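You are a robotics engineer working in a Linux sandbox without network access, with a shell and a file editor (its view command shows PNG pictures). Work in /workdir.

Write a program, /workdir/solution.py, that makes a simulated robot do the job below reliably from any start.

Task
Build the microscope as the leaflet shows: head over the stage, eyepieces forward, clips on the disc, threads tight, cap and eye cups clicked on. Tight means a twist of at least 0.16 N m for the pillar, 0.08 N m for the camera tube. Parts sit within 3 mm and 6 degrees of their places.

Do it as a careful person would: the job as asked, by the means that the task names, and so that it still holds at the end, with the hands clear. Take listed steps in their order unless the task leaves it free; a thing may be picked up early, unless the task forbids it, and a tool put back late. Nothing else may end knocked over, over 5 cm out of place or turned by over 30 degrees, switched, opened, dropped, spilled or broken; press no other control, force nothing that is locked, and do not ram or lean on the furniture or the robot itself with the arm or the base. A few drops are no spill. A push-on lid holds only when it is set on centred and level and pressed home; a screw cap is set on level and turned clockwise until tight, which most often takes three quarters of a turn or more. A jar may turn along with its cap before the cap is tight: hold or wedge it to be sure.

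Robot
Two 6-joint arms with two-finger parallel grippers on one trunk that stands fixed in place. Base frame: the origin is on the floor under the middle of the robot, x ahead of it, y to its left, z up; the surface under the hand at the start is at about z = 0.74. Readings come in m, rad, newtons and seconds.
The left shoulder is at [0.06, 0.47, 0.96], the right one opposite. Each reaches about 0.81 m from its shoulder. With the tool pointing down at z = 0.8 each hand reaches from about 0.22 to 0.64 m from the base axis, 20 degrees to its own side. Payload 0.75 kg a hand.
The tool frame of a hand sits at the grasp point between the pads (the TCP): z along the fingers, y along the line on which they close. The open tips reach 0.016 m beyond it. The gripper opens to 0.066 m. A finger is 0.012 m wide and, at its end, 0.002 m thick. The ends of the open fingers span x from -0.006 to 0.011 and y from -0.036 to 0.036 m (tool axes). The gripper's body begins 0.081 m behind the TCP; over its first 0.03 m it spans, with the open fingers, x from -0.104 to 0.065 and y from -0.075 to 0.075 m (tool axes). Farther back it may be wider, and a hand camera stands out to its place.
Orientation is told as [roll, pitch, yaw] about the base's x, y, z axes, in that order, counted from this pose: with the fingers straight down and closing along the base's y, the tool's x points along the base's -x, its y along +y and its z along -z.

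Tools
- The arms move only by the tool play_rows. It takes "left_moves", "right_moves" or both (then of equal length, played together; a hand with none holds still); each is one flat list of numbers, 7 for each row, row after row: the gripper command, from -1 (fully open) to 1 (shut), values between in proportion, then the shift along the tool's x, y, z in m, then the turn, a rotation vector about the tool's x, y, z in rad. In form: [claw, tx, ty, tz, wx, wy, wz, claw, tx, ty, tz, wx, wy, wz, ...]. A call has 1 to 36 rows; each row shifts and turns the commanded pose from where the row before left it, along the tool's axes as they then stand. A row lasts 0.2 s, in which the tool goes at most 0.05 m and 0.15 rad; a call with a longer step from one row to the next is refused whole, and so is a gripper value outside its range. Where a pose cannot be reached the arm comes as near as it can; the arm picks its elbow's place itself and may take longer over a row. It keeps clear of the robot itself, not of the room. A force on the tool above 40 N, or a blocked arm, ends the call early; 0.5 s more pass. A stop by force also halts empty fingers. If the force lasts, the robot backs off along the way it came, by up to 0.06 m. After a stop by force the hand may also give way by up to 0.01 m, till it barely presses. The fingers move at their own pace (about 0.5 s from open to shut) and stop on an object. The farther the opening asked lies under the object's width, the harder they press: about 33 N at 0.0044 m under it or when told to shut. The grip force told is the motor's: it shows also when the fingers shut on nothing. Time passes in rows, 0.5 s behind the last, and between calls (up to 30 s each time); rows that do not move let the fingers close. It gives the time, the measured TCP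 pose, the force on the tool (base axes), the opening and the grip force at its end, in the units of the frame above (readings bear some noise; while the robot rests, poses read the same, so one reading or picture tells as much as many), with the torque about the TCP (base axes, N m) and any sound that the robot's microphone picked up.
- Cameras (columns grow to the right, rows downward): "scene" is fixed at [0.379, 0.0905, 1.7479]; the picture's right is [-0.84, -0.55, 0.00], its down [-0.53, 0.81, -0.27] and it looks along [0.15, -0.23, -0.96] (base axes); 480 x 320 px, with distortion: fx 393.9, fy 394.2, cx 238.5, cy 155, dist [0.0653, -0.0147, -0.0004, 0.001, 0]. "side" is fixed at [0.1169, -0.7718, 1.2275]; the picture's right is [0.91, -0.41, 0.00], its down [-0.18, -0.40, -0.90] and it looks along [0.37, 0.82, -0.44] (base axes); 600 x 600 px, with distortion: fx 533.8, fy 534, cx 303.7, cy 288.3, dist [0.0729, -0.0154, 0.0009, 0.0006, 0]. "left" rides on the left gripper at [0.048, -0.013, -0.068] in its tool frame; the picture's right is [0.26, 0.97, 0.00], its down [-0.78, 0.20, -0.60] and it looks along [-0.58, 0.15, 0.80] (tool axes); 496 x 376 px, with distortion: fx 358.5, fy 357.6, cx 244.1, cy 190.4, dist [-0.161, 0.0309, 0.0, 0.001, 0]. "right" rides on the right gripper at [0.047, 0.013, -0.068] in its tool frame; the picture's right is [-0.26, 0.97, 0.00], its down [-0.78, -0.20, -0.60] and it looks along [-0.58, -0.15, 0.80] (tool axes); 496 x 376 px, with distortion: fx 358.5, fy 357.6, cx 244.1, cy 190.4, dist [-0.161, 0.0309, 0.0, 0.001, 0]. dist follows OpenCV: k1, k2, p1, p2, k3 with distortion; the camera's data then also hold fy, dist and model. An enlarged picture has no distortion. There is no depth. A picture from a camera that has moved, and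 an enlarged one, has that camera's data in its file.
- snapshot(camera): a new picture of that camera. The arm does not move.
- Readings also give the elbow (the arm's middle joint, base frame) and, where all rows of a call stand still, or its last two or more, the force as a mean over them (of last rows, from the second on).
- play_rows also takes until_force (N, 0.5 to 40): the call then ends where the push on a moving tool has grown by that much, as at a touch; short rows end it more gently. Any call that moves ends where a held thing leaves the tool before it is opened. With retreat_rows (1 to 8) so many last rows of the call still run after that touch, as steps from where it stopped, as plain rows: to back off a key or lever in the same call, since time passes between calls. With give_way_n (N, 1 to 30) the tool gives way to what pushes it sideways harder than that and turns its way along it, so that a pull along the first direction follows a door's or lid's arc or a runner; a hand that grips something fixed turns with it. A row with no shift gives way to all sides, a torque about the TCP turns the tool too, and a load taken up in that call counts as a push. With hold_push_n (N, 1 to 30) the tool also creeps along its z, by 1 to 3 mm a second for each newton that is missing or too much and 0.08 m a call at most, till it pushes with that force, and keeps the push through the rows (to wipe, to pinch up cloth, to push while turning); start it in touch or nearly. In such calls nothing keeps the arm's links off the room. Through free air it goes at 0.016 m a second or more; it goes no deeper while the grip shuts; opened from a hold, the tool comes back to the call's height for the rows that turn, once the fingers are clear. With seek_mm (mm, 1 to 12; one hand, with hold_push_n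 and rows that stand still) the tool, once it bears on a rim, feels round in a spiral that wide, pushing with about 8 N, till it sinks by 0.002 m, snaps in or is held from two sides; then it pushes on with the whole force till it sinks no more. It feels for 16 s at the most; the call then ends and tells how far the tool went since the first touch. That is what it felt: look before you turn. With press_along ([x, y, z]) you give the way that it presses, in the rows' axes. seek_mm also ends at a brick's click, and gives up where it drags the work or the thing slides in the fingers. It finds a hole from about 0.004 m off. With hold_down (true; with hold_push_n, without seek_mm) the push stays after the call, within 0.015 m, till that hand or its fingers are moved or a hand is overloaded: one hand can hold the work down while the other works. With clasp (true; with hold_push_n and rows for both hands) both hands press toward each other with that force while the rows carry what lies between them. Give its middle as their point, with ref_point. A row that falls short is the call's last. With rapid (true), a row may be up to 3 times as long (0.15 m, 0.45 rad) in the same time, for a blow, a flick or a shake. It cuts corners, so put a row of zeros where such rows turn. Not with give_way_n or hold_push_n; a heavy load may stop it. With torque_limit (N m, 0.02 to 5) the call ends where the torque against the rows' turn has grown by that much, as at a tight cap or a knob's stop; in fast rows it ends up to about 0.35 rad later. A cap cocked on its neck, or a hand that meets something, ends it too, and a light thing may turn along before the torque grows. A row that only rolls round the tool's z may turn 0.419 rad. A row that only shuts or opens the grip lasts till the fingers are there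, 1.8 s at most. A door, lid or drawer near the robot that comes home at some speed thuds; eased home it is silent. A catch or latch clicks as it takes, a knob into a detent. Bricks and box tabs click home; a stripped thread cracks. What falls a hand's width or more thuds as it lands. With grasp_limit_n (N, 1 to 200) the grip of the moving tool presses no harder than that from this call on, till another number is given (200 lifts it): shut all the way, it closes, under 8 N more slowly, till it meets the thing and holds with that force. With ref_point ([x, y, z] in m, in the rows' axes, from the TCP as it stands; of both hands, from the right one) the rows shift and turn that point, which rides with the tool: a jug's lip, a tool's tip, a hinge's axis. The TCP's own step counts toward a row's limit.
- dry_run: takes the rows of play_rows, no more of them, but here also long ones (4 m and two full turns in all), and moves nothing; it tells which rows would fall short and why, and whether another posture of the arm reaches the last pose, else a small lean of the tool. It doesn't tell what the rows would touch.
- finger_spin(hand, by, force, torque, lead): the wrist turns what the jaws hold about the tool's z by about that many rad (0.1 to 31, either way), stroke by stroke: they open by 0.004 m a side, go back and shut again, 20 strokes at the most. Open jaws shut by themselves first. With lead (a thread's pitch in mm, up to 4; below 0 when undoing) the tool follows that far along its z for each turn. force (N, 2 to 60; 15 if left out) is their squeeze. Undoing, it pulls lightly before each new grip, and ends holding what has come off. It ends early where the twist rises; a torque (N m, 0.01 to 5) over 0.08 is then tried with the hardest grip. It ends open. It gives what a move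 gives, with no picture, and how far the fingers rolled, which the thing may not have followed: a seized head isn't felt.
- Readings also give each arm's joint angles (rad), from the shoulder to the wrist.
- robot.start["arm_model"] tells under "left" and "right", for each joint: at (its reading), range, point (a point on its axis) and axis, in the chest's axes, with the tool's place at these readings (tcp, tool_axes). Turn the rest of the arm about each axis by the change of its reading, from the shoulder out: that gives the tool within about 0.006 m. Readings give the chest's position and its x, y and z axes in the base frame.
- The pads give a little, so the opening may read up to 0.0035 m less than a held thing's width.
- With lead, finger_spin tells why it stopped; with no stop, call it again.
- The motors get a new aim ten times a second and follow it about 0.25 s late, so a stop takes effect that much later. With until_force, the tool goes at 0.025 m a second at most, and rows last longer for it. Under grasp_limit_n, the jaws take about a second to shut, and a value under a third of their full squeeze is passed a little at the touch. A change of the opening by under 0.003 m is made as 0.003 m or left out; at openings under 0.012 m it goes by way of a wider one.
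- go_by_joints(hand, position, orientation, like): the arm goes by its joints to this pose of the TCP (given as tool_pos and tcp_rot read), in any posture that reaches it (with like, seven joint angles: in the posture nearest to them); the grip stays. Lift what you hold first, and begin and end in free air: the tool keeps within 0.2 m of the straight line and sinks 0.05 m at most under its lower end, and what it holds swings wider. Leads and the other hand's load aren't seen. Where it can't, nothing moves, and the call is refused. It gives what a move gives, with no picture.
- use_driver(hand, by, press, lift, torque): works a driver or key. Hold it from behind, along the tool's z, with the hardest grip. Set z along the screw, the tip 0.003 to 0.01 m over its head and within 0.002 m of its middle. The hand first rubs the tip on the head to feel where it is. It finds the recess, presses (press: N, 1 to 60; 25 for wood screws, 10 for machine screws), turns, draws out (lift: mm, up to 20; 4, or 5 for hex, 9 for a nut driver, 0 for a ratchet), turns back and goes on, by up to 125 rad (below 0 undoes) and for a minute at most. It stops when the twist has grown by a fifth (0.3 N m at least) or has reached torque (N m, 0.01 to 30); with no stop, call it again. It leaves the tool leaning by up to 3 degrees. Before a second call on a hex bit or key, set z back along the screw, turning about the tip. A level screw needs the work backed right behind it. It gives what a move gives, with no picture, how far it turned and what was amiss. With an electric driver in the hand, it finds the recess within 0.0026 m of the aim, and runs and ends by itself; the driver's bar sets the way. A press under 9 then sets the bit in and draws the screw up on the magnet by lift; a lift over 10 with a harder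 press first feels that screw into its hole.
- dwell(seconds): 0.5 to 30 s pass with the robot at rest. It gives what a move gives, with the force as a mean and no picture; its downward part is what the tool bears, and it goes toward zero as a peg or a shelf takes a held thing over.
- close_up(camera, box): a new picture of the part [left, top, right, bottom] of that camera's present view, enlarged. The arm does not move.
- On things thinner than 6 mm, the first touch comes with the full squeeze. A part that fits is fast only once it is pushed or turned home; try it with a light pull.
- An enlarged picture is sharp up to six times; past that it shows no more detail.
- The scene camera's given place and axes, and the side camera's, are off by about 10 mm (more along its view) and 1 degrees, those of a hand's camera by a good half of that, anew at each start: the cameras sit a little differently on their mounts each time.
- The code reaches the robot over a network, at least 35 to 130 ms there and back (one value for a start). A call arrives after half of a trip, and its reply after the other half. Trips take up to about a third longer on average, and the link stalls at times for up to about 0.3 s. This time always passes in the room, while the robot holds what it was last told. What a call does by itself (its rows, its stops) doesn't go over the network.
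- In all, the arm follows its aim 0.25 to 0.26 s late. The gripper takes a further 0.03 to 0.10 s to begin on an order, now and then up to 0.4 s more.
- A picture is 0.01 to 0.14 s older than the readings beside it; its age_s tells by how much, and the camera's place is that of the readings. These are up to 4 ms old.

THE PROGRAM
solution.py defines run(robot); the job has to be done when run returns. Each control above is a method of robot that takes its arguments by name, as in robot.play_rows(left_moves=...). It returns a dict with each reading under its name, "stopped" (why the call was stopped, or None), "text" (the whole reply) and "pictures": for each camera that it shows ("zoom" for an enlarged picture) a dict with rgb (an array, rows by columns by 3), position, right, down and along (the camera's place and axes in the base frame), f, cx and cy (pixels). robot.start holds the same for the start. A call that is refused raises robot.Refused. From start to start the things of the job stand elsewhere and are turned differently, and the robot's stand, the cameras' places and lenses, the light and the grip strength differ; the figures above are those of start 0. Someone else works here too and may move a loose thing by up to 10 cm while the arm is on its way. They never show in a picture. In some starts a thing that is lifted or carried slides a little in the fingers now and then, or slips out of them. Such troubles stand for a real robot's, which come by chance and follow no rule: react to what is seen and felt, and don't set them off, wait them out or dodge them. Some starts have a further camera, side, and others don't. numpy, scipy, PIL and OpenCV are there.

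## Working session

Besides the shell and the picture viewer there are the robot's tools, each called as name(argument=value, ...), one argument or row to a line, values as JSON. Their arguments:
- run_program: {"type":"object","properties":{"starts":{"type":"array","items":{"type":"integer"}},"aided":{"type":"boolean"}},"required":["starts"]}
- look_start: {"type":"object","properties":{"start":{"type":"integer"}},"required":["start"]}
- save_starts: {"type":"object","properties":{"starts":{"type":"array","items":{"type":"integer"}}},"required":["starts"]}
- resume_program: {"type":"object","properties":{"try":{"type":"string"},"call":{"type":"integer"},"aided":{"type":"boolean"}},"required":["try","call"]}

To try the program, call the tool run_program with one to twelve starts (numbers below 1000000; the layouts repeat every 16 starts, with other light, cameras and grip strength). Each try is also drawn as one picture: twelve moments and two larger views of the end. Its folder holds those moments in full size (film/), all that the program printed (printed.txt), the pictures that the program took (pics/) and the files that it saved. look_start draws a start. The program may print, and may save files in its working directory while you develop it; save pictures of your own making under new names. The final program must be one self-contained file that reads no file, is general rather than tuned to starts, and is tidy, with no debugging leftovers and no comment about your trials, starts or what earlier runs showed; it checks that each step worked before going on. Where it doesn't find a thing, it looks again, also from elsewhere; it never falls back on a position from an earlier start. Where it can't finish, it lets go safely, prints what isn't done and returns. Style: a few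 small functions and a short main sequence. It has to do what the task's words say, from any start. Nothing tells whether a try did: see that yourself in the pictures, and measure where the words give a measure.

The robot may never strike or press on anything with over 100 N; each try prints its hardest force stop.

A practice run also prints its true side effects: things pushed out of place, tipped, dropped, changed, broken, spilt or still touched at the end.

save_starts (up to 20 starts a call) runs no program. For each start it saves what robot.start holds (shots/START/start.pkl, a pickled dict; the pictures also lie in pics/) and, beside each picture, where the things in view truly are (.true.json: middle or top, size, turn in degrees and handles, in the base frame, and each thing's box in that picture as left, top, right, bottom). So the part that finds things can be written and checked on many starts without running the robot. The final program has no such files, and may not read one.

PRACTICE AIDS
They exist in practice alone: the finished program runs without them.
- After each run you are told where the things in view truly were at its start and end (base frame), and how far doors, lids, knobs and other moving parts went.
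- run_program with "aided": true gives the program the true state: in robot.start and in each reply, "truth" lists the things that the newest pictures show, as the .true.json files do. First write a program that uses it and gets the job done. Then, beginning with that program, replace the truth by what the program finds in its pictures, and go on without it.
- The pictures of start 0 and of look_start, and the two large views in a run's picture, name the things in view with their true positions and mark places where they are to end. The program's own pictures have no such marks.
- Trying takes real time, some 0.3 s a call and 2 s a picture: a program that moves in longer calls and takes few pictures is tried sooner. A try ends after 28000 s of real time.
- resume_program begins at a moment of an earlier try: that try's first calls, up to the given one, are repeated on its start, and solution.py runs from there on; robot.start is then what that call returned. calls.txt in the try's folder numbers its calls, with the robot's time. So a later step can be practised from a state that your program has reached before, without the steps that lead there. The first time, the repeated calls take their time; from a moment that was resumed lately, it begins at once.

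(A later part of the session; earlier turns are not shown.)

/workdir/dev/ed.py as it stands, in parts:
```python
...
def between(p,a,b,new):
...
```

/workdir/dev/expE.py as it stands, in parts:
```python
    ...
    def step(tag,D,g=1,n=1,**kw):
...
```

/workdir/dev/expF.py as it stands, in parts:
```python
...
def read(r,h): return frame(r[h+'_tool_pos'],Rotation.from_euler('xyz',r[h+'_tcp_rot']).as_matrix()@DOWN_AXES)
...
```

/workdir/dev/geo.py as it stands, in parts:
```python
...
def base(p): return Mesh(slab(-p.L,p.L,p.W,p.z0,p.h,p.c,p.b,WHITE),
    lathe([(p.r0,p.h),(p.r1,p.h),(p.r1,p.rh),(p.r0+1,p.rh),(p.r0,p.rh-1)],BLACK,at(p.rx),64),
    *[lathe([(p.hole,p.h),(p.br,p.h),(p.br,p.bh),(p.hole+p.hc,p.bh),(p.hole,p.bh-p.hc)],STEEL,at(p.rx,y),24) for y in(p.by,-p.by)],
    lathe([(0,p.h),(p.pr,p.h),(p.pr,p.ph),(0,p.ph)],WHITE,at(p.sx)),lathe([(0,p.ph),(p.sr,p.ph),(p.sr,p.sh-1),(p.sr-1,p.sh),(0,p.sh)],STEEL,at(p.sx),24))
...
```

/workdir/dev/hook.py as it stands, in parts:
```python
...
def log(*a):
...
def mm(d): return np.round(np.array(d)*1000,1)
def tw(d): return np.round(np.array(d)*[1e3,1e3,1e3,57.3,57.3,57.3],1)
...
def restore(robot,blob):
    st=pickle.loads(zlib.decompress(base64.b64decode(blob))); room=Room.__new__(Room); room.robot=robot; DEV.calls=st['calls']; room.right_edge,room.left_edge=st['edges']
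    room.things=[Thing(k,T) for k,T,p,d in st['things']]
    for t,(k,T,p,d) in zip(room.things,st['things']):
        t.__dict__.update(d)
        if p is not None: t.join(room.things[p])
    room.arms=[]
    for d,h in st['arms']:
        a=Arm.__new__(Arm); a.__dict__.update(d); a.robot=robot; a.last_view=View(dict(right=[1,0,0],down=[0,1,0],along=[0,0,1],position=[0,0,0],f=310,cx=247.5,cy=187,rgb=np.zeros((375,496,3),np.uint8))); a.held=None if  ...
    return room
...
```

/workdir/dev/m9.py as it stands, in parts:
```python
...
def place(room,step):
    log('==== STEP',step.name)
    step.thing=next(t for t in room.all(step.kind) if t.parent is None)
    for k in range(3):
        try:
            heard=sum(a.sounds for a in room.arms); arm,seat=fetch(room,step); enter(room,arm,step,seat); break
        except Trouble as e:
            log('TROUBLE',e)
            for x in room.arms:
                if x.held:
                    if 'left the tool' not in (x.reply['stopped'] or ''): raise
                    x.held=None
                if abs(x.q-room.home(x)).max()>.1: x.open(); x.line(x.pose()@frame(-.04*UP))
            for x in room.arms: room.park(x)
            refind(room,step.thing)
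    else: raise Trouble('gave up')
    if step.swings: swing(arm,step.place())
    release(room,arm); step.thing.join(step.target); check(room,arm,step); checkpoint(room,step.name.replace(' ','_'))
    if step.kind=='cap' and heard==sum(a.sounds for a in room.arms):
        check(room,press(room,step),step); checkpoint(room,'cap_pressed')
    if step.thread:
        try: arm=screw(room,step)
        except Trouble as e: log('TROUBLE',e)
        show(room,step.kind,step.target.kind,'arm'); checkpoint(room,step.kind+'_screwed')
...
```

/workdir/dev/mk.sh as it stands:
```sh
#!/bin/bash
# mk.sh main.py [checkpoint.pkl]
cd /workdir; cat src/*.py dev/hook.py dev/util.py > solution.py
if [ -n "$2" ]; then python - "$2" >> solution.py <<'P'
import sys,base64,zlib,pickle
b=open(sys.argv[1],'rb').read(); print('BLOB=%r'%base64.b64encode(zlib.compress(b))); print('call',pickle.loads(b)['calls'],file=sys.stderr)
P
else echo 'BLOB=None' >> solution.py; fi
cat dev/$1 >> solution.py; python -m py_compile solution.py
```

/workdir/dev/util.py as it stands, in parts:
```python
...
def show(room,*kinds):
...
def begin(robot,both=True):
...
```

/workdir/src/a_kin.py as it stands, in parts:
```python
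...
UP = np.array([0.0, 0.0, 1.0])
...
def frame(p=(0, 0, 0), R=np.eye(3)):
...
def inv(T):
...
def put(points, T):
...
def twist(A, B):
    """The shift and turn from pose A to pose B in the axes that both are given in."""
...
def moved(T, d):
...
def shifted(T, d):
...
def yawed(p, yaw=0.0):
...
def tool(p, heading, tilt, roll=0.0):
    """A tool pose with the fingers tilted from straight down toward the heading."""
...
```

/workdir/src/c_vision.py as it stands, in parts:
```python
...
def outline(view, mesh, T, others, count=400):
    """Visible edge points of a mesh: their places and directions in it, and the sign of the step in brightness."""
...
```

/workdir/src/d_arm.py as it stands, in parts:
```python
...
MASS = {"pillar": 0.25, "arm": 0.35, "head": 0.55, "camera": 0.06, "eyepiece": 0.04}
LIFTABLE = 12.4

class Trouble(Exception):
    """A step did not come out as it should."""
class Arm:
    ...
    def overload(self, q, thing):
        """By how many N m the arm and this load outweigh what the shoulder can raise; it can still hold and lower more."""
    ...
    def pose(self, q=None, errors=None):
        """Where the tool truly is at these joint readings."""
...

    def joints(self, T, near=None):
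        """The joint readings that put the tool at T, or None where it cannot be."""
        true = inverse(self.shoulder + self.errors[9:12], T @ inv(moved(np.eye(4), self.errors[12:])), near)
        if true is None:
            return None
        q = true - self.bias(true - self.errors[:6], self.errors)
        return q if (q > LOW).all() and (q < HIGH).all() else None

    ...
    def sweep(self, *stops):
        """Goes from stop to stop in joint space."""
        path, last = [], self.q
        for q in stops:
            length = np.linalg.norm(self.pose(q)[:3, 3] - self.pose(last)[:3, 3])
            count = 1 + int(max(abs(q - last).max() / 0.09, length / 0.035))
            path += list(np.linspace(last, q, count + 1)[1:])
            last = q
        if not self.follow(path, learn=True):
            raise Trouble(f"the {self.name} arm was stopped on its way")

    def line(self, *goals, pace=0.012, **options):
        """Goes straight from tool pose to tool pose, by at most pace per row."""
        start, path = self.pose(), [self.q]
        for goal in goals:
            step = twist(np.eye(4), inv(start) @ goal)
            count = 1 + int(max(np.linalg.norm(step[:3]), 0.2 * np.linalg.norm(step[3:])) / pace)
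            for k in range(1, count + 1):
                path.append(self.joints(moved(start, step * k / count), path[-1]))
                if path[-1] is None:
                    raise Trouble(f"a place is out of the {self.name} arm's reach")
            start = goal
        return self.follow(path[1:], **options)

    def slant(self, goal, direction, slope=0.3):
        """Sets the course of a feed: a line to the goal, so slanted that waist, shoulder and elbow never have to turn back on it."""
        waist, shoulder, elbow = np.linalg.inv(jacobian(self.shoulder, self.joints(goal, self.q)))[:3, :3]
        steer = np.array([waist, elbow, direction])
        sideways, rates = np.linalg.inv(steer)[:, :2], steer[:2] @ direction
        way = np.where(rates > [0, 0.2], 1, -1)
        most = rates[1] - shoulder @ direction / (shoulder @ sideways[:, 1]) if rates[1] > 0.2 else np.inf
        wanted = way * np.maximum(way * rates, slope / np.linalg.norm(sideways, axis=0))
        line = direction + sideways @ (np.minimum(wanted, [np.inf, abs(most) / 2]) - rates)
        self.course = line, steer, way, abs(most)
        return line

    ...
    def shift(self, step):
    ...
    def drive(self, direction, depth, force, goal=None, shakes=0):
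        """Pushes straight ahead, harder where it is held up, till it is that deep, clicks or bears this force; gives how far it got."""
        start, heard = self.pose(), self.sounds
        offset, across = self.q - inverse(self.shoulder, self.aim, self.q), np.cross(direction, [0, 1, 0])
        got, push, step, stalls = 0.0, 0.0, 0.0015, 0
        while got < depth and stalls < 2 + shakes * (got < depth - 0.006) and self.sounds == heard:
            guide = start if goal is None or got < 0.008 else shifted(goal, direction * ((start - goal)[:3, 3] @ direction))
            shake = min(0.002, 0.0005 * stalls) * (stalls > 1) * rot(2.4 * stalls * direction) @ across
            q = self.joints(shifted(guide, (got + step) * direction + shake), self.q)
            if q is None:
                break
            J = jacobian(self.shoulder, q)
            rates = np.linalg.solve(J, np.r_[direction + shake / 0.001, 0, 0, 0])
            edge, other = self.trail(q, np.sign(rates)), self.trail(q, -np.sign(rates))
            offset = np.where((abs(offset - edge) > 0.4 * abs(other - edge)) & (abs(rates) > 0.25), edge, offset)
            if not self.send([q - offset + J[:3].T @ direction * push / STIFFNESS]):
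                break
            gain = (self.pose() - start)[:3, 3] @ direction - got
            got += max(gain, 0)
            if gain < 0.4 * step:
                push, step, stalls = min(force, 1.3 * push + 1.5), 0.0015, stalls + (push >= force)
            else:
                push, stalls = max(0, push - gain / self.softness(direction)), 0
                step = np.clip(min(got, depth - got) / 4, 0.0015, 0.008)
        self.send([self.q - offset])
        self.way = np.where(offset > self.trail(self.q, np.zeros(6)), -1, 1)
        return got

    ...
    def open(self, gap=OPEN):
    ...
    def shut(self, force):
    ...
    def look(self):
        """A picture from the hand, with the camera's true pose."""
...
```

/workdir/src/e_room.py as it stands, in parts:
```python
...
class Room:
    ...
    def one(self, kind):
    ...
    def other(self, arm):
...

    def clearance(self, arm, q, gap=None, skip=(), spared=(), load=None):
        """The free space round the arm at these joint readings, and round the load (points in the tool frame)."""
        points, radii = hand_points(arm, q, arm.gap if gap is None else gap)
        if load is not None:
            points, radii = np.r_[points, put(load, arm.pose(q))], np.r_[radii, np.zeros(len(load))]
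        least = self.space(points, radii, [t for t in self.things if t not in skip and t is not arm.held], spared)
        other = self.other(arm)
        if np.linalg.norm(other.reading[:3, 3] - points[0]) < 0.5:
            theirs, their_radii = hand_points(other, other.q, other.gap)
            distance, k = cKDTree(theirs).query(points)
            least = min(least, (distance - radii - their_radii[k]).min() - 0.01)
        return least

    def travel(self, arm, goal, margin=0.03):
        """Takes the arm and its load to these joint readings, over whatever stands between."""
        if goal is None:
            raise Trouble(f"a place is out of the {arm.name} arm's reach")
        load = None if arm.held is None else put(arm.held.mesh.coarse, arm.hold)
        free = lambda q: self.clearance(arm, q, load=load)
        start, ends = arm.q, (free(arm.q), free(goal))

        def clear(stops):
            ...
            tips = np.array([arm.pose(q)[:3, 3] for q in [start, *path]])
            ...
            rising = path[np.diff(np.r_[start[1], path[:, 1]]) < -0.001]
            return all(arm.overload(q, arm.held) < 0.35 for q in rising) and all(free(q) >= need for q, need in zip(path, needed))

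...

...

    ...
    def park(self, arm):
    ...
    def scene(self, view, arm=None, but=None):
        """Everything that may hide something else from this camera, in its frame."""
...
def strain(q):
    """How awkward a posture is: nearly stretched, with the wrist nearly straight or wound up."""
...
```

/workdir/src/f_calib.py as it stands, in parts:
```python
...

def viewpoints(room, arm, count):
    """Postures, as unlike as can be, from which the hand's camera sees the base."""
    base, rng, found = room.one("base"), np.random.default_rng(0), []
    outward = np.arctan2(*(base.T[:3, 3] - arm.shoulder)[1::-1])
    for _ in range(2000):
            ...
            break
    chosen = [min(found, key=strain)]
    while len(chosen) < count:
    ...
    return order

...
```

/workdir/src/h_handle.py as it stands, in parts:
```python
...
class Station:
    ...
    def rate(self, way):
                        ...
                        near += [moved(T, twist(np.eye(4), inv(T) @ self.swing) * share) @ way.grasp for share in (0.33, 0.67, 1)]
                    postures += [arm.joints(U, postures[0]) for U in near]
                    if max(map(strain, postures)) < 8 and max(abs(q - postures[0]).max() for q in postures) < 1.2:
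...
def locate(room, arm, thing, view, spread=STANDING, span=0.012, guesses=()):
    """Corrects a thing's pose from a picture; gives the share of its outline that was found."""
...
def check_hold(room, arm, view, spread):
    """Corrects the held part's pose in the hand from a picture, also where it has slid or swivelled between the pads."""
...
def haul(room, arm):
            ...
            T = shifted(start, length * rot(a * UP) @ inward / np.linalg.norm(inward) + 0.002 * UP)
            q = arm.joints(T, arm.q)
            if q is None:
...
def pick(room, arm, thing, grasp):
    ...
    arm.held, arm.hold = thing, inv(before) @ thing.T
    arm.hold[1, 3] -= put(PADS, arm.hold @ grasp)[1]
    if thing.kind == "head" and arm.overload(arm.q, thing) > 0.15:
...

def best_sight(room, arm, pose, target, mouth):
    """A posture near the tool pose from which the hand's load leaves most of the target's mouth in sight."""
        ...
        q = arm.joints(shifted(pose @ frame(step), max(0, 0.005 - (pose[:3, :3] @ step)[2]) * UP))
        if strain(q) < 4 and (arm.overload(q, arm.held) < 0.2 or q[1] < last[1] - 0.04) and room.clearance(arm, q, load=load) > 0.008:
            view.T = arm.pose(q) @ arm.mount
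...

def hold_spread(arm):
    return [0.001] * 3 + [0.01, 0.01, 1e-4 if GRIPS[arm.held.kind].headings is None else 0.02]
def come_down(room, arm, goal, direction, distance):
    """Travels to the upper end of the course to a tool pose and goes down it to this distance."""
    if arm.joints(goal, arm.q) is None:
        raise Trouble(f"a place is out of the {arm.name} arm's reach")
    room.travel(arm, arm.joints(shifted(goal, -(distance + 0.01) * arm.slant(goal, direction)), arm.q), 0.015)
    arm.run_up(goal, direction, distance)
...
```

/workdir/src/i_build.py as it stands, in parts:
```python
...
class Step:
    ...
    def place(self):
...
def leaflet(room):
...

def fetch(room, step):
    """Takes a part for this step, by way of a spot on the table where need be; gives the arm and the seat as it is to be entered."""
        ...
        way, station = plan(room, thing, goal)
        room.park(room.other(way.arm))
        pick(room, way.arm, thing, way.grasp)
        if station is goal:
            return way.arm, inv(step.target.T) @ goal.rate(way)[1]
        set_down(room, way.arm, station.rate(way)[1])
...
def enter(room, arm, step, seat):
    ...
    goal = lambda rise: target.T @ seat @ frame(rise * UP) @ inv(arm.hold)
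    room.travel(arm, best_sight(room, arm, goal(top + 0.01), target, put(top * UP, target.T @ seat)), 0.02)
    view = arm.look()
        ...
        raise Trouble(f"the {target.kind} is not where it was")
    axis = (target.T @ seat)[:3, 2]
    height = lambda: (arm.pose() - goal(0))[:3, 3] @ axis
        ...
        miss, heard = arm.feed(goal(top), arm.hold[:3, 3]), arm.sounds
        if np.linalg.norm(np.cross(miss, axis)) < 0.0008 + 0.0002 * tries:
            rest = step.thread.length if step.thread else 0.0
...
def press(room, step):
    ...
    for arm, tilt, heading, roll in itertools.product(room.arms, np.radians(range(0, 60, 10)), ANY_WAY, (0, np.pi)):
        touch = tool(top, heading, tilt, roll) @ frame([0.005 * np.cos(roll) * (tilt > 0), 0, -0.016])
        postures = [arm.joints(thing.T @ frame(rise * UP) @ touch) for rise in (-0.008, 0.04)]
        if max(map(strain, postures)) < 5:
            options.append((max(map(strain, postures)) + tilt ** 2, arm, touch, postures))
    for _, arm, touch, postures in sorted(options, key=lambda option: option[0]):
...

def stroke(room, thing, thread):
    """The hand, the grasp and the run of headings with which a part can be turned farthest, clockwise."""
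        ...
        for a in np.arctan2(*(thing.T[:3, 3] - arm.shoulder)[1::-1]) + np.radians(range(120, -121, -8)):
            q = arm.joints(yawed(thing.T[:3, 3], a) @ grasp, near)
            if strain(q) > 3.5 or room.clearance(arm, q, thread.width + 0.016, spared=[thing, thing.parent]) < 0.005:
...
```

View /workdir/pics/a.png

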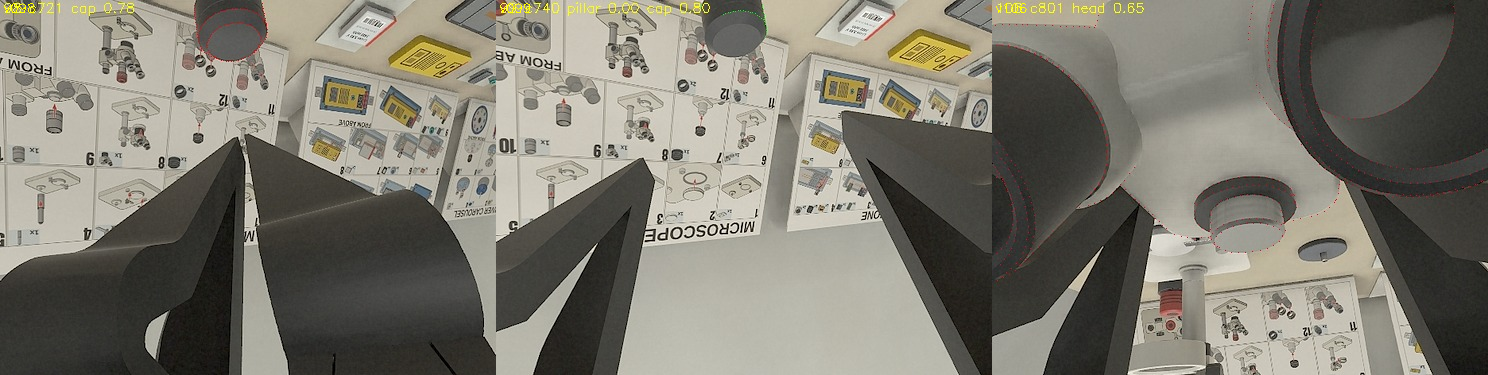

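```bash
cd /workdir && python - <<'E'
from dev.ed import *
import re
sub('src/i_build.py','frame([0.005 * np.cos(roll) * (tilt > 0), 0, -0.016])','frame([-0.005 * np.cos(roll) * (tilt > 0), 0, -0.016])')
sub('src/i_build.py','max(map(strain, postures)) + tilt ** 2,','max(map(strain, postures)) + (tilt + 0.63 * np.cos(roll)) ** 2 + tilt ** 2,')
sub('src/i_build.py','for rise in (-0.008, 0.04)]','for rise in (-0.008, 0.03)]')
sub('src/i_build.py','< 0.0008 + 0.0002 * tries','< 0.0012 + 0.0002 * tries')
sub('src/d_arm.py','LIFTABLE = 12.4','LIFTABLE = 12.0')
sub('src/d_arm.py','def joints(self, T, near=None):','def joints(self, T):')
sub('src/d_arm.py','T @ inv(moved(np.eye(4), self.errors[12:])), near)','T @ inv(moved(np.eye(4), self.errors[12:])))')
sub('src/d_arm.py','''path.append(self.joints(moved(start, step * k / count), path[-1]))
                if path[-1] is None:''','''path.append(self.joints(moved(start, step * k / count)))
                if path[-1] is None or abs(path[-1] - path[-2]).max() > 2:''')
sub('src/d_arm.py','self.joints(goal, self.q)','self.joints(goal)')
sub('src/d_arm.py','+ shake), self.q)','+ shake))')
sub('src/d_arm.py','''            count = 1 + int(max(abs(q - last).max() / 0.09, length / 0.035))
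''','''            toil = (last - q)[1] * (max(self.overload(last, self.held), self.overload(q, self.held)) > -0.8)
            count = 1 + int(max(abs(q - last).max() / 0.09, length / 0.035, toil / 0.012))
''')
sub('src/e_room.py','arm.overload(q, arm.held) < 0.35','arm.overload(q, arm.held) < 0.6')
sub('src/e_room.py','skip=(), spared=(), load=None):','skip=(), spared=(), load=None, alone=True):')
sub('src/e_room.py','if np.linalg.norm(other.reading[:3, 3] - points[0]) < 0.5:','if not alone and np.linalg.norm(other.reading[:3, 3] - points[0]) < 0.5:')
sub('src/e_room.py','self.clearance(arm, q, load=load)','self.clearance(arm, q, load=load, alone=False)')
sub('src/h_handle.py','arm.joints(U, postures[0])','arm.joints(U)')
sub('src/h_handle.py','arm.joints(T, arm.q)','arm.joints(T)')
sub('src/h_handle.py','arm.joints(goal, arm.q) is None','arm.joints(goal) is None')
sub('src/h_handle.py','arm.slant(goal, direction)), arm.q), 0.015)','arm.slant(goal, direction))), 0.015)')
sub('src/h_handle.py','arm.overload(q, arm.held) < 0.2 or','arm.overload(q, arm.held) < 0.3 or')
sub('src/i_build.py','@ grasp, near)','@ grasp)')
E
grep -n "joints(.*, \(arm\|self\)\.q)" src/*.py
cat > dev/m10.py <<'E'
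def main(robot):
    room=begin(robot); step=[s for s in itertools.islice(leaflet(room),4)][-1]; thing=room.one('pillar'); thread=step.thread
    arm, grasp, run = stroke(room, thing, thread); log(arm.name,np.degrees(run),grasp)
    hand, middle, gap = lambda a: yawed(thing.T[:3, 3], a) @ grasp, len(run) // 2, thread.width + 0.016
    room.travel(arm, arm.joints(hand(run[middle]) @ frame(-0.05 * UP))); arm.open(gap)
    locate(room, arm, step.target, arm.look(), step.spread, 0.008)
    arm.line(hand(run[middle]))
    for force,lim in((40,.1),(40,.15),(40,.2),(40,.25),(200,.2),(200,.25),(200,.3),(200,.4)):
        arm.line(*map(hand, run[middle::-1]), pace=0.03); arm.shut(force); t0=arm.torque[2]; T=arm.pose()
        arm.line(*map(hand, run[1:]), pace=0.015,torque_limit=lim)
        log('limit',force,lim,'turned',tw(twist(T,arm.pose()))[5],'torque',t0,arm.torque,'F',arm.force,'grip',arm.reply[arm.name+'_gripper_force'],mm(arm.gap))
        arm.open(gap); arm.line(hand(run[middle]),pace=.03)
        locate(room, arm, step.target, arm.look(), np.minimum(step.spread, 0.003) * [1, 1, 0.3, 1, 1, 15], 0.004)
    arm.shut(200)
    for k in range(10): arm.shift(-.004*UP); log('down',mm(arm.pose()[2,3]),arm.force)
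    show(room,'base','pillar')
E
bash dev/mk.sh m10.py runs/037_start13/cp_pillar_screwed.pkl
```

```text
call 481
```

resume_program(
  try="037_start13",
  call=481,
  aided=true,
)

```text
start 13: the program ran to its end; ended at 772 s after 66 calls; force stops 0; side effects: scope pillar is still touched; picture: runs/038_start13/film.png
truly, at the start (base frame, m): microscope base middle [0.514, -0.059, 0.759], turned -91.0 degrees; stage disc middle [0.239, 0.054, 0.744], turned -94.0 degrees; stage clip middle [0.333, 0.083, 0.759], turned 175.0 degrees; stage clip middle [0.329, 0.037, 0.759], turned 175.0 degrees; stop collar middle [0.261, -0.069, 0.747], turned -98.0 degrees; focus arm middle [0.522, -0.216, 0.766], turned -75.0 degrees; microscope head middle [0.501, 0.11, 0.8], turned -92.0 degrees; eyepiece middle [0.339, -0.022, 0.765], turned -95.0 degrees; eyepiece middle [0.334, -0.082, 0.765], turned -95.0 degrees; microscope camera middle [0.664, -0.142, 0.767], turned -91.0 degrees; pillar middle [0.631, 0.097, 0.837], turned -104.0 degrees; pillar cap middle [0.248, -0.126, 0.748], turned -68.0 degrees; eye cup middle [0.255, -0.213, 0.748], turned -103.0 degrees; eye cup middle [0.378, -0.261, 0.748], turned -85.0 degrees; camera tube middle [0.351, -0.167, 0.762], turned -75.0 degrees; eyepiece rest middle [0.341, -0.002, 0.748], turned -95.0 degrees
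truly, at the end (base frame, m): microscope base middle [0.5, -0.091, 0.759], turned -96.0 degrees; stage disc middle [0.473, -0.088, 0.766], turned -171.0 degrees; stage clip middle [0.476, -0.049, 0.774], turned -95.0 degrees; stage clip middle [0.468, -0.128, 0.774], turned 83.0 degrees; stop collar middle [0.261, -0.069, 0.747], turned -98.0 degrees; focus arm middle [0.61, -0.232, 0.766], turned -80.0 degrees; microscope head middle [0.501, 0.11, 0.8], turned -92.0 degrees; eyepiece middle [0.34, -0.021, 0.765], turned -95.0 degrees; eyepiece middle [0.334, -0.08, 0.765], turned -95.0 degrees; microscope camera middle [0.664, -0.142, 0.767], turned -91.0 degrees; pillar middle [0.572, -0.098, 0.856], turned -110.0 degrees; pillar cap middle [0.248, -0.126, 0.748], turned -68.0 degrees; eye cup middle [0.255, -0.213, 0.748], turned -103.0 degrees; eye cup middle [0.378, -0.261, 0.748], turned -85.0 degrees; camera tube middle [0.351, -0.167, 0.762], turned -75.0 degrees; camera rest middle [0.664, -0.142, 0.75], turned -91.0 degrees
```

```bash
cd /workdir && grep -v "locate\|^ \[" runs/038_start13/log.txt | cut -c1-200
```

```text
[482 0s] right [ 93.87  85.87  77.87  69.87  61.87  53.87  45.87  37.87  29.87  21.87  13.87   5.87  -2.13 -10.13 -18.13] [[-0.77  0.    0.64 -0.01]
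[489 653s] STOPPED play_rows stopped in row 3 (right hand): the torque grew by the amount asked; the commanded pose is now the measured one
[489 653s] limit 40 0.1 turned -0.9 torque -0.08 [ 0.03 -0.04 -0.22] F [-4.5 -0.8 -4.6] grip 26.1 27.4
[495 668s] limit 40 0.15 turned -111.4 torque 0.0 [-0.05 -0.12  0.46] F [-5.  -6.  -1.1] grip 25.6 27.4
[501 684s] limit 40 0.2 turned -113.1 torque -0.16 [-0.03 -0.03  0.26] F [ -0.3 -10.1   0.7] grip 26.1 16.3
[507 698s] limit 40 0.25 turned -114.1 torque 0.05 [0.11 0.   0.52] F [ -2.9 -17.4   3.4] grip 26.2 14.5
[513 713s] limit 200 0.2 turned -114.3 torque -0.15 [ 0.08 -0.48  0.76] F [ -4.5 -21.2   3.2] grip 25.6 14.3
[519 728s] limit 200 0.25 turned -112.6 torque -0.19 [ 0.01 -0.37  0.51] F [  1.  -13.2   0.2] grip 25.5 14.5
[525 743s] limit 200 0.3 turned -114.5 torque -0.17 [ 0.04 -0.04  0.47] F [ -2.4 -16.8   1.5] grip 26.3 15.0
[531 758s] limit 200 0.4 turned -114.6 torque -0.14 [ 0.09 -0.58  0.7 ] F [ -6.6 -20.8   3.5] grip 26.0 14.5
[536 764s] down 858.8 [ 8.4 -1.5 -1.4]
[537 765s] down 858.5 [ 4.1 -5.4  3.9]
[538 766s] down 858.2 [ 0.4 -8.1  5.1]
[539 767s] down 858.1 [ -2.8 -12.3   7.5]
[540 768s] down 857.8 [ -4.1 -12.7   7.3]
[541 768s] down 858.0 [ -5.4 -12.4   4.9]
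[542 769s] down 858.2 [ -3.4 -11.9   9.8]
[543 770s] down 858.0 [ -5.6 -13.9   7.8]
[544 771s] down 857.6 [ -6.3 -13.1   9.2]
[545 772s] down 857.2 [ -5.4 -13.4  12.3]
[547 772s]   TRUE base [500. -91. 740.] yaw -6.0 tilt 0 z [0.74, 0.779]
[547 772s]   TRUE pillar [572. -98. 767.] yaw -20.0 tilt 0 z [0.767, 0.945]
```

```bash
cd /workdir && python - <<'E'
from dev.ed import *
between('src/i_build.py','def stroke(',None,'''def stroke(room, thing, thread, arms):
    """The hand, the grasp and the run of headings with which a part is best turned, clockwise."""
    options = []
    for arm, height, tilt, roll in itertools.product(arms, thread.heights, np.radians(range(30, 91, 10)), (0, np.pi)):
        grasp, run = tool(height * UP, 0, tilt, roll) @ frame(-0.008 * UP), []
        for a in np.arctan2(*(thing.T[:3, 3] - arm.shoulder)[1::-1]) + np.radians(range(120, -121, -8)):
            q = arm.joints(yawed(thing.T[:3, 3], a) @ grasp)
            if strain(q) > 3.5 or room.clearance(arm, q, thread.width + 0.016, spared=[thing, thing.parent], alone=len(arms) > 1) < 0.005:
                run = []
                continue
            run = (run[-8:] if run and abs(q - run[-1][1]).max() < 0.45 else []) + [(a, q)]
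            options.append((len(run) + 2 * tilt - max(strain(q) for _, q in run), arm, grasp, [a for a, _ in run]))
    if not options or len(max(options, key=lambda option: option[0])[3]) < 5:
        raise Trouble(f"no hand can turn the {thing.kind}")
    return max(options, key=lambda option: option[0])[1:]


def screw(room, step, arms):
    """Turns a part down its thread, stroke by stroke, till the twist has risen and the fingers slip on it."""
    thing, thread = step.thing, step.thread
    arm, grasp, run = stroke(room, thing, thread, arms)
    hand, middle, gap = lambda a: yawed(thing.T[:3, 3], a) @ grasp, len(run) // 2, thread.width + 0.016
    log('screw',arm.name,np.degrees(run[::len(run)-1]),np.degrees(np.arccos(-grasp[2,2])),grasp[2,0]>0)
    if len(arms) > 1:
        room.park(room.other(arm))
    room.travel(arm, arm.joints(hand(run[middle]) @ frame(-0.05 * UP)))
    arm.open(gap)
    locate(room, arm, step.target, arm.look(), step.spread, 0.008)
    arm.line(hand(run[middle]))
    twists, tight = [], 0
    while tight < 2 and len(twists) * (run[0] - run[-1]) < 10 * np.pi:
        arm.line(*map(hand, run[middle::-1]), pace=0.03)
        arm.shut(thread.force)
        arm.line(*map(hand, run[1:]), pace=0.03)
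        twists.append((arm.torque + np.cross((arm.pose() - thing.T)[:3, 3], arm.force))[2])
        tight = tight + 1 if len(twists) > 4 and twists[-1] > np.median(twists[:4]) + 0.09 else 0
        log('stroke',len(twists),'%.2f'%twists[-1],tw(twist(arm.pose(),hand(run[-1])))[:3],arm.force,arm.torque,mm(arm.gap)); step.kind=='tube' and show(room,step.kind,step.target.kind,'arm')
        arm.open(gap)
        arm.line(*map(hand, run[:middle - 1:-1]), pace=0.03)
        locate(room, arm, step.target, arm.look(), np.minimum(step.spread, 0.003) * [1, 1, 0.3, 1, 1, 15], 0.006)
    arm.line(arm.pose() @ frame(-0.05 * UP))
    thing.T = step.place()
    if tight < 2:
        raise Trouble(f"the {step.kind} did not get tight")
    return arm
''')
sub('dev/m9.py','arm=screw(room,step)','arm=screw(room,step,room.arms)')
E
bash dev/mk.sh m9.py runs/037_start13/cp_cap_pressed.pkl
```

```text
call 742
```

resume_program(
  try="037_start13",
  call=742,
  aided=true,
)

```text
start 13: the program ran to its end; ended at 1052 s after 56 calls; force stops 0; side effects: scope head is still touched; picture: runs/039_start13/film.png
truly, at the start (base frame, m): microscope base middle [0.514, -0.059, 0.759], turned -91.0 degrees; stage disc middle [0.239, 0.054, 0.744], turned -94.0 degrees; stage clip middle [0.333, 0.083, 0.759], turned 175.0 degrees; stage clip middle [0.329, 0.037, 0.759], turned 175.0 degrees; stop collar middle [0.261, -0.069, 0.747], turned -98.0 degrees; focus arm middle [0.522, -0.216, 0.766], turned -75.0 degrees; microscope head middle [0.501, 0.11, 0.8], turned -92.0 degrees; eyepiece middle [0.339, -0.022, 0.765], turned -95.0 degrees; eyepiece middle [0.334, -0.082, 0.765], turned -95.0 degrees; microscope camera middle [0.664, -0.142, 0.767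], turned -91.0 degrees; pillar middle [0.631, 0.097, 0.837], turned -104.0 degrees; pillar cap middle [0.248, -0.126, 0.748], turned -68.0 degrees; eye cup middle [0.255, -0.213, 0.748], turned -103.0 degrees; eye cup middle [0.378, -0.261, 0.748], turned -85.0 degrees; camera tube middle [0.351, -0.167, 0.762], turned -75.0 degrees; eyepiece rest middle [0.341, -0.002, 0.748], turned -95.0 degrees
truly, at the end (base frame, m): microscope base middle [0.501, -0.067, 0.759], turned -96.0 degrees; stage disc middle [0.473, -0.064, 0.766], turned -172.0 degrees; stage clip middle [0.477, -0.024, 0.774], turned -96.0 degrees; stage clip middle [0.469, -0.104, 0.774], turned 86.0 degrees; stop collar middle [0.573, -0.074, 0.859], turned 128.0 degrees; focus arm middle [0.517, -0.067, 0.891], turned -97.0 degrees; microscope head middle [0.431, -0.093, 0.955], turned -57.0 degrees; eyepiece middle [0.34, -0.021, 0.765], turned -95.0 degrees; eyepiece middle [0.334, -0.08, 0.765], turned -95.0 degrees; microscope camera middle [0.664, -0.142, 0.767], turned -91.0 degrees; pillar middle [0.573, -0.074, 0.856], turned -110.0 degrees; pillar cap middle [0.573, -0.074, 0.946], turned 143.0 degrees; eye cup middle [0.255, -0.213, 0.748], turned -103.0 degrees; eye cup middle [0.378, -0.261, 0.748], turned -85.0 degrees; camera tube middle [0.351, -0.167, 0.762], turned -75.0 degrees; eyepiece rest middle [0.342, 0.0, 0.748], turned -95.0 degrees
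CRASH Trouble('the arm is not where it was')
```

```bash
cd /workdir && cat > dev/lg.sh <<'E'
#!/bin/bash
# lg.sh run [from-pattern] : condensed log
f=$(ls -d /workdir/runs/$1* | head -1)/log.txt
sed -n "/${2:-.}/,\$p" $f | grep -v "run_up off\|^ *File\|^    \|CHECKPOINT" | sed 's/  */ /g; s/\[ /[/g' | cut -c1-${3:-150}
E
bash dev/lg.sh 039; ls runs/039_start13/v*.jpg | tail -2; python dev/mont.py a 2 600 $(ls runs/039_start13/v*.jpg | tail -1) $(ls runs/039_start13/film/* | tail -1)
```

```text
[743 0s] ==== STEP head
[743 0s] plan head SPOT L15^ h0 [-43 59 51 15 58 138] [-71 54 61 16 74 50] cost 0.7 cpu 7.8
[748 974s] locate head v0 q0.62 [-0.1 0.8 0.2 0. -0.1 0.5] at [512.3 110.4 740.2]
[750 976s] locate head v1 q0.63 [0.5 -0.5 0.5 -0. 0. -0.1] at [512.7 109.9 740.7]
[759 984s] feed 8 miss [-0.4 -0.5 -0.2] [-0.1 -0.1 -0.3] F [-2.7 3.2 0.5]
[763 990s] hold head v2 q0.65 [0.1 -0.5 0.3 -0.3 0. 0.5] gap 57.7
[766 999s] hold head v3 q0.65 [0.2 0. 0. -0. -0.1 0. ] gap 57.7
[770 1004s] feed 3 miss [1.7 0.1 -2.8] [-0. -0.1 -0.2] F [-0.4 -0.5 -4.7]
[776 1009s] drive 6 of 8.0 2 N got 1.4 [0.9 0.5 -1.3 -0.1 -0.1 -0. ] F [-2.9 1.9 1.9] 
[778 1013s] plan head direct R20 h0 [68 47 75 -3 36 13] [46 47 55 -4 56 14] cost 1.2 cpu 4.7
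[782 1031s] locate head v4 q0.76 [-2. -0.8 -1.2 0. -0.2 -0.2] at [268.3 23.7 738.8]
[784 1033s] locate head v5 q0.71 [0.3 -0.3 -0.2 -0. -0.1 -0.1] at [268.6 23.5 738.6]
[793 1041s] feed 8 miss [-1.1 -0.9 -0.7] [0.2 -0.1 0.5] F [-2.8 -4. -0.2]
[796 1045s] hold head v6 q0.68 [-0.6 -1.2 -0.1 -0.2 -0.1 -0.3] gap 57.7
[798 1052s] hold head v7 q0.65 [-0.1 -0.1 0. -0. 0. 0. ] gap 57.7
[798 1052s] locate arm v7 q0.00 [0. 0. 0. 0. 0. 0.] at [573.8 -73.2 866.2]
[798 1052s] TROUBLE the arm is not where it was
[798 1052s] CRASH Traceback (most recent call last):
<run_path>.Trouble: the arm is not where it was

runs/039_start13/v006.jpg
runs/039_start13/v007.jpg
```

View /workdir/pics/a.png

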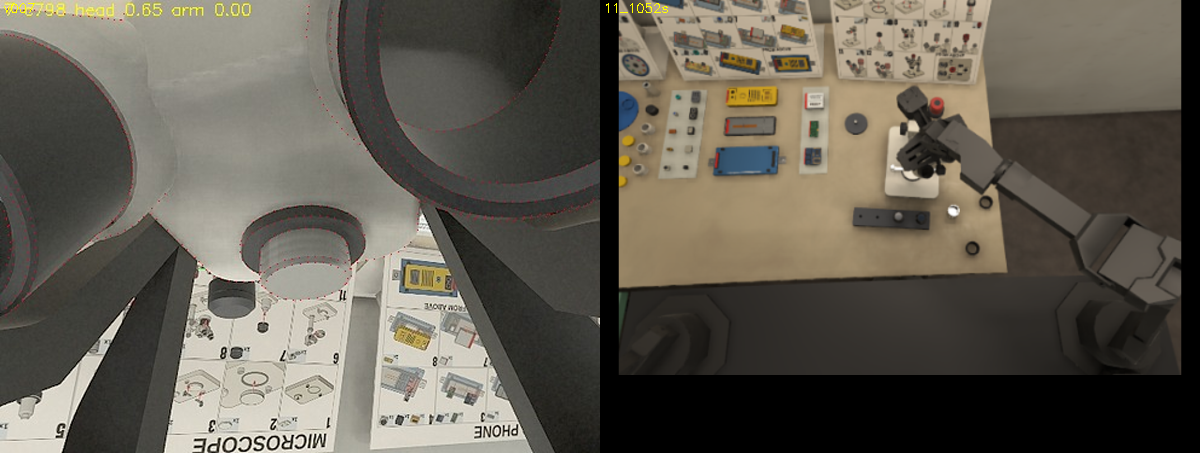

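```bash
cd /workdir && python - <<'E'
from dev.ed import *
between('src/f_calib.py','def viewpoints(','    chosen = [min(found','''def viewpoints(room, arm, count):
    """Postures, as unlike as can be, from which the hand's camera sees the base."""
    found = list(itertools.islice(sights(room, arm, put(0.02 * UP, room.one("base").T), 0.2, 0.34, 0.055), 120))
''')
s=open('src/e_room.py').read()
open('src/e_room.py','w').write(s+'''

def sights(room, arm, point, near, far, margin):
    """Easy and free postures from which the hand's camera looks at a point."""
    rng, outward = np.random.default_rng(int(arm.reply["clock"])), np.arctan2(*(point - arm.shoulder)[1::-1])
    for _ in range(2000):
        camera = tool(point, outward + rng.uniform(-1.2, 1.2), rng.uniform(0.3, 1.05), rng.uniform(-1.3, 1.3) + np.pi / 2)
        q = arm.joints(camera @ frame(-rng.uniform(near, far) * UP) @ inv(arm.mount))
        if strain(q) < 2.5 and room.clearance(arm, q) > margin:
            yield q
''')
between('src/h_handle.py','def best_sight(','def hold_spread(','''def in_sight(room, arm, q, thing):
    """The points of a thing's outline that the hand's camera would see at these joint readings."""
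    view = copy.copy(arm.last_view)
    view.T = arm.pose(q) @ arm.mount
    return put(outline(view, thing.mesh, inv(view.T) @ thing.T, room.scene(view, arm, thing), 2000)[0], thing.T)


def go_and_look(room, arm, thing):
    """A picture of a thing from where the empty hand sees it well."""
    size = np.linalg.norm(np.ptp(thing.mesh.v, axis=0))
    found = list(itertools.islice(sights(room, arm, put(thing.mesh.middle, thing.T), 0.14 + 0.3 * size, 0.2 + 0.3 * size, 0.03), 25))
    if not found:
        raise Trouble(f"the {thing.kind} cannot be looked at")
    room.park(room.other(arm))
    room.travel(arm, max(found, key=lambda q: len(in_sight(room, arm, q, thing)) / (10 + strain(q))))
    return arm.look()


def best_sight(room, arm, pose, target, mouth):
    """A posture near the tool pose from which the hand's load leaves most of the target's mouth in sight."""
    found, load = [], put(arm.held.mesh.coarse, arm.hold)
    for step in itertools.product((0, -0.04, 0.04), (0, -0.045, 0.045), (-0.02, -0.05)):
        q = arm.joints(shifted(pose @ frame(step), max(0, 0.005 - (pose[:3, :3] @ step)[2]) * UP))
        if strain(q) < 4 and room.clearance(arm, q, load=load) > 0.008:
            seen = in_sight(room, arm, q, target)
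            found.append((np.exp(-np.linalg.norm(seen - mouth, axis=1) / 0.04).sum() * (1 - 4 * np.linalg.norm(step)), q))
    if not found:
        raise Trouble(f"the {target.kind} cannot be looked at")
    return max(found, key=lambda sight: sight[0])[1]


''')
sub('src/i_build.py','''        room.park(room.other(way.arm))
        pick(''','''        room.park(room.other(way.arm))
        if station is goal and thing.kind == "head":
            find_target(room, way.arm, step, go_and_look(room, way.arm, step.target))
        pick(''')
sub('src/i_build.py','def fetch(','''def find_target(room, arm, step, view):
    if locate(room, arm, step.target, view, step.spread, 0.008) < 0.3:
        raise Trouble(f"the {step.target.kind} is not where it was")


def fetch(''')
between('src/i_build.py','    room.travel(arm, best_sight(','    axis = (target.T @ seat)','''    if step.kind != "head":
        room.travel(arm, best_sight(room, arm, goal(top + 0.01), target, put(top * UP, target.T @ seat)), 0.02)
        view = arm.look()
        check_hold(room, arm, view, hold_spread(arm))
        find_target(room, arm, step, view)
''')
sub('dev/hook.py',"a.robot=robot; a.last_view","a.robot=robot; a.reply=dict(clock=0,stopped=None); a.last_view")
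E
bash dev/mk.sh m9.py runs/037_start13/cp_cap_pressed.pkl
```

```text
call 742
```

resume_program(
  try="037_start13",
  call=742,
  aided=true,
)

```text
start 13: the program ran to its end; ended at 1504 s after 444 calls; force stops 0; side effects: scope camera is still touched; scope camera does not stay where it was left; picture: runs/040_start13/film.png
truly, at the start (base frame, m): microscope base middle [0.514, -0.059, 0.759], turned -91.0 degrees; stage disc middle [0.239, 0.054, 0.744], turned -94.0 degrees; stage clip middle [0.333, 0.083, 0.759], turned 175.0 degrees; stage clip middle [0.329, 0.037, 0.759], turned 175.0 degrees; stop collar middle [0.261, -0.069, 0.747], turned -98.0 degrees; focus arm middle [0.522, -0.216, 0.766], turned -75.0 degrees; microscope head middle [0.501, 0.11, 0.8], turned -92.0 degrees; eyepiece middle [0.339, -0.022, 0.765], turned -95.0 degrees; eyepiece middle [0.334, -0.082, 0.765], turned -95.0 degrees; microscope camera middle [0.664, -0.142, 0.767], turned -91.0 degrees; pillar middle [0.631, 0.097, 0.837], turned -104.0 degrees; pillar cap middle [0.248, -0.126, 0.748], turned -68.0 degrees; eye cup middle [0.255, -0.213, 0.748], turned -103.0 degrees; eye cup middle [0.378, -0.261, 0.748], turned -85.0 degrees; camera tube middle [0.351, -0.167, 0.762], turned -75.0 degrees; eyepiece rest middle [0.341, -0.002, 0.748], turned -95.0 degrees
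truly, at the end (base frame, m): microscope base middle [0.501, -0.067, 0.759], turned -96.0 degrees; stage disc middle [0.473, -0.064, 0.766], turned -172.0 degrees; stage clip middle [0.477, -0.024, 0.774], turned -96.0 degrees; stage clip middle [0.469, -0.104, 0.774], turned 86.0 degrees; stop collar middle [0.573, -0.074, 0.859], turned 119.0 degrees; focus arm middle [0.522, -0.051, 0.891], turned -114.0 degrees; microscope head middle [0.486, -0.023, 0.896], turned 157.0 degrees; eyepiece middle [0.34, -0.021, 0.765], turned -95.0 degrees; eyepiece middle [0.334, -0.08, 0.765], turned -95.0 degrees; microscope camera middle [0.49, -0.047, 1.012], turned -149.0 degrees; pillar middle [0.573, -0.074, 0.856], turned -110.0 degrees; pillar cap middle [0.573, -0.074, 0.946], turned 143.0 degrees; eye cup middle [0.255, -0.213, 0.748], turned -103.0 degrees; eye cup middle [0.378, -0.261, 0.748], turned -85.0 degrees; camera tube middle [0.474, -0.047, 0.949], turned 96.0 degrees; eyepiece rest middle [0.342, 0.0, 0.748], turned -95.0 degrees
CRASH Trouble('the camera does not go in')
```

```bash
cd /workdir && bash dev/lg.sh 040 "plan head direct" | sed '/screw right\|screw left/q'; bash dev/lg.sh 040 "screw " | grep "stroke\|TRUE head\|TRUE arm\|TROUB\|STEP" | awk '/stroke/{printf "\n%s",substr($0,12)} /TRUE head/{printf " H %s %s %s %s",$5,$6,$7,$9} /TRUE arm/{printf " A %s",$9} /TROUB|STEP/{printf "\n%s",$0}' | head -40
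```

```text
[779 1013s] plan head direct R20 h0 [68 47 75 -3 36 13] [46 47 55 -4 56 14] cost 1.2 cpu 4.2
[782 1028s] locate arm v4 q0.76 [-0.5 0. -1. -0.1 -0.3 -0.8] at [573.3 -73.2 865.3]
[785 1032s] locate head v5 q0.76 [-1.5 -1.6 -1.2 0. -0.2 -0. ] at [268.9 24.1 738.8]
[787 1035s] locate head v6 q0.69 [0.2 -0.1 -0.6 -0. -0.1 -0. ] at [269.1 24. 738.2]
[796 1042s] feed 8 miss [-0.9 -0.4 0.4] [0.2 0.2 0.3] F [-2.2 -4.1 0.9]
[799 1047s] hold head v7 q0.69 [-0.4 -1.1 0. -0.2 -0.2 -0.2] gap 57.7
[804 1056s] feed 3 miss [2.1 0. -5.8] [0.4 -0.2 0.5] F [-0.5 -1.1 -5.3]
[805 1056s] hold head v8 q0.65 [-0.1 -0.2 0. -0. -0. 0.1] gap 57.7
[805 1056s] locate arm v8 q0.00 [0. 0. 0. 0. 0. 0.] at [573.3 -73.2 865.3]
[809 1061s] feed 4 miss [0.4 0. 2. ] [0.5 -0.2 0.4] F [0.6 0.3 -4.8]
[835 1082s] drive 26 of 47.9 10 N got 45.9 [-0.7 1.6 -45.5 0.6 -0.2 0.8] F [-2.1 -1.2 4.3] 
[839 1089s] locate arm v9 q0.87 [-0.8 1. 0.1 0.1 -0.1 -0.6] at [572.5 -72.2 865.4]
[839 1089s] locate head v9 q0.75 [0.7 -0.1 0.1 -0.3 -0.3 -0.2] at [474.7 -58.8 835.8]
[839 1089s] OFFSET [0.7 -0. 0.3 -0.3 -0.4 -0.1]
[841 1089s] TRUE arm [572.5 -73.8 863. ] yaw -8.0 tilt 1 z [0.863, 0.918]
[841 1089s] TRUE head [474.3 -59.6 835. ] yaw -8.0 tilt 1 z [0.835, 0.956]
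[841 1089s] ==== STEP camera tube
[841 1089s] plan tube direct R30^ h0 [32 49 84 32 62 45] [39 38 64 18 49 145] cost 1.0 cpu 1.6
[844 1098s] locate tube v10 q0.79 [0.7 0.6 -1.4 -0. -0. -0. ] at [351.7 -166.4 738.6]
[846 1100s] locate tube v11 q0.82 [0.2 0.4 0.1 -0. -0. 0. ] at [352. -166. 738.7]
[855 1108s] feed 8 miss [-0.1 0.2 0. ] [0. 0.4 0.5] F [0.2 0.7 1.3]
[858 1113s] hold tube v12 q0.81 [1. -0.5 1.3 0. -0.2 0. ] gap 28.3
[860 1120s] hold tube v13 q0.81 [-0. -0.1 -0. -0.1 -0. -0. ] gap 28.3
[860 1120s] locate head v13 q0.77 [2.1 -0.3 1.1 0.2 0.1 -0.1] at [476.8 -59.1 836.9]
[864 1125s] feed 2 miss [2.8 -1.1 -7.2] [0.3 0.1 0.3] F [1.3 0.9 1.5]
[865 1125s] hold tube v14 q0.82 [0. -0. -0. -0. -0. -0.] gap 28.3
[865 1125s] locate head v14 q0.73 [-0.6 0. -0.3 0. -0. 0.1] at [476.3 -59.1 836.6]
[870 1129s] feed 5 miss [0.3 0.8 1.3] [0.5 -0.1 0.3] F [-1.7 0.1 0.8]
[880 1137s] drive 10 of 7.7 4 N got 6.1 [2. 2.1 -5.9 0.3 -0.2 -0.6] F [-5.6 -2.9 2.6] 
[883 1141s] locate head v15 q0.74 [0.3 2.6 0.2 -0.7 0.2 -1.3] at [476.6 -56.5 836.8]
[883 1141s] locate tube v15 q0.90 [-0.1 -0.3 0.2 0.4 0.1 0. ] at [490.2 -57.9 929.5]
[883 1141s] OFFSET [-0.1 -0.3 1.9 0.4 0.1 0. ]
[885 1141s] TRUE head [475.2 -56. 834. ] yaw -10.0 tilt 1 z [0.834, 0.956]
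[885 1141s] TRUE tube [489. -59. 930.] yaw -70.0 tilt 1 z [0.93, 0.975]
[885 1141s] screw right [83.78 19.78] 40.00000000000001 False

 stroke 1 0.09 [0.3 -0.6 1.7] [-3.7 -3.6 -0.7] [-0.07 -0.08 0.08] 29.2 A yaw H [475.2 -56. 835. yaw
 stroke 2 0.09 [-0.1 -0.6 2. ] [-2.7 -3.4 -0.8] [0.02 -0.08 0.08] 29.0 A yaw H [475.2 -56. 835. yaw
 stroke 3 0.09 [-0.2 -1.3 1. ] [-4.5 -4.1 -0.4] [-0.05 -0.1 0.07] 28.8 A yaw H [476.2 -55.2 836. yaw
 stroke 4 0.08 [0.6 -0.5 2.2] [-4.2 -3.3 0.4] [0.02 -0.09 0.07] 28.8 A yaw H [475.2 -55.2 835. yaw
 stroke 5 0.07 [-0.2 -0.6 1.4] [-3. -2.7 0.5] [-0.04 -0.1 0.06] 29.0 A yaw H [476.2 -54.2 835. yaw
 stroke 6 0.11 [-0.1 -1.1 2.4] [-2.5 -4.1 -0.4] [0.09 0. 0.09] 29.0 A yaw H [475.2 -54.2 834. yaw
 stroke 7 0.07 [0.6 -0.5 2.4] [-4.7 -3.6 0. ] [-0.01 -0.09 0.06] 29.0 A yaw H [476.2 -54.2 836. yaw
 stroke 8 0.07 [0.4 -1. 2.7] [-3. -4. 0.8] [0.12 -0.12 0.05] 29.2 A yaw H [476.2 -54.2 835. yaw
 stroke 9 0.08 [0.3 -0.4 2.6] [-2.9 -4.6 -1. ] [0.08 -0.14 0.06] 29.0 A yaw H [476.2 -54.2 835. yaw
 stroke 10 0.05 [-0.3 -0.5 1.6] [-4.1 -4.3 -0.4] [0.05 -0.11 0.04] 28.8 A yaw H [476.2 -53.2 835. yaw
 stroke 11 0.05 [0.5 -1.5 2.9] [-4.6 -4.6 0. ] [0.05 0.02 0.03] 28.8 A yaw H [476.2 -53.2 834. yaw
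 stroke 12 0.06 [0.8 -0.9 2.8] [-3. -3.1 -0.2] [0.04 -0.14 0.05] 28.8 A yaw H [476.2 -54.2 835. yaw
 stroke 13 0.03 [0.6 -0.9 2. ] [-4. -3.9 0.3] [0.04 -0.14 0.01] 28.8 A yaw H [476.2 -53.4 835. yaw
 stroke 14 0.08 [0.5 -0.1 3.7] [-3.1 -3.3 -0.1] [-0.01 -0.12 0.07] 29.0 A yaw H [475.2 -55.2 835. yaw
] stroke 15 0.07 [0.4 -1. 4.1] [-3.3 -3.1 -0.2] [0.14 -0.02 0.06] 29.2 A yaw H [475.2 -54.2 834. yaw
] stroke 16 0.07 [0.5 -1.2 3.2] [-5. -4.8 0.1] [0.05 -0.13 0.05] 29.0 A yaw H [476.2 -54.4 835. yaw
] stroke 17 0.14 [0.8 -1.7 3. ] [-4.1 -3.4 -0.2] [0.09 -0.16 0.12] 29.0 A yaw H [476.1 -49.4 835. yaw
] stroke 18 0.27 [4.5 -6.1 2.6] [-7.1 -3.1 0.7] [0.07 0.11 0.21] 28.8 A yaw H [480.8 -36.3 836. yaw
] stroke 19 0.38 [12.7 -13.2 3.2] [-9.2 0. 0.3] [0.35 0.17 0.27] 28.5 A yaw H [486.5 -27. 836. yaw A yaw H [478.5 -41.8 835. yaw
[1045 1355s] ==== STEP camera
[1186 1504s] TROUBLE the camera does not go in
```

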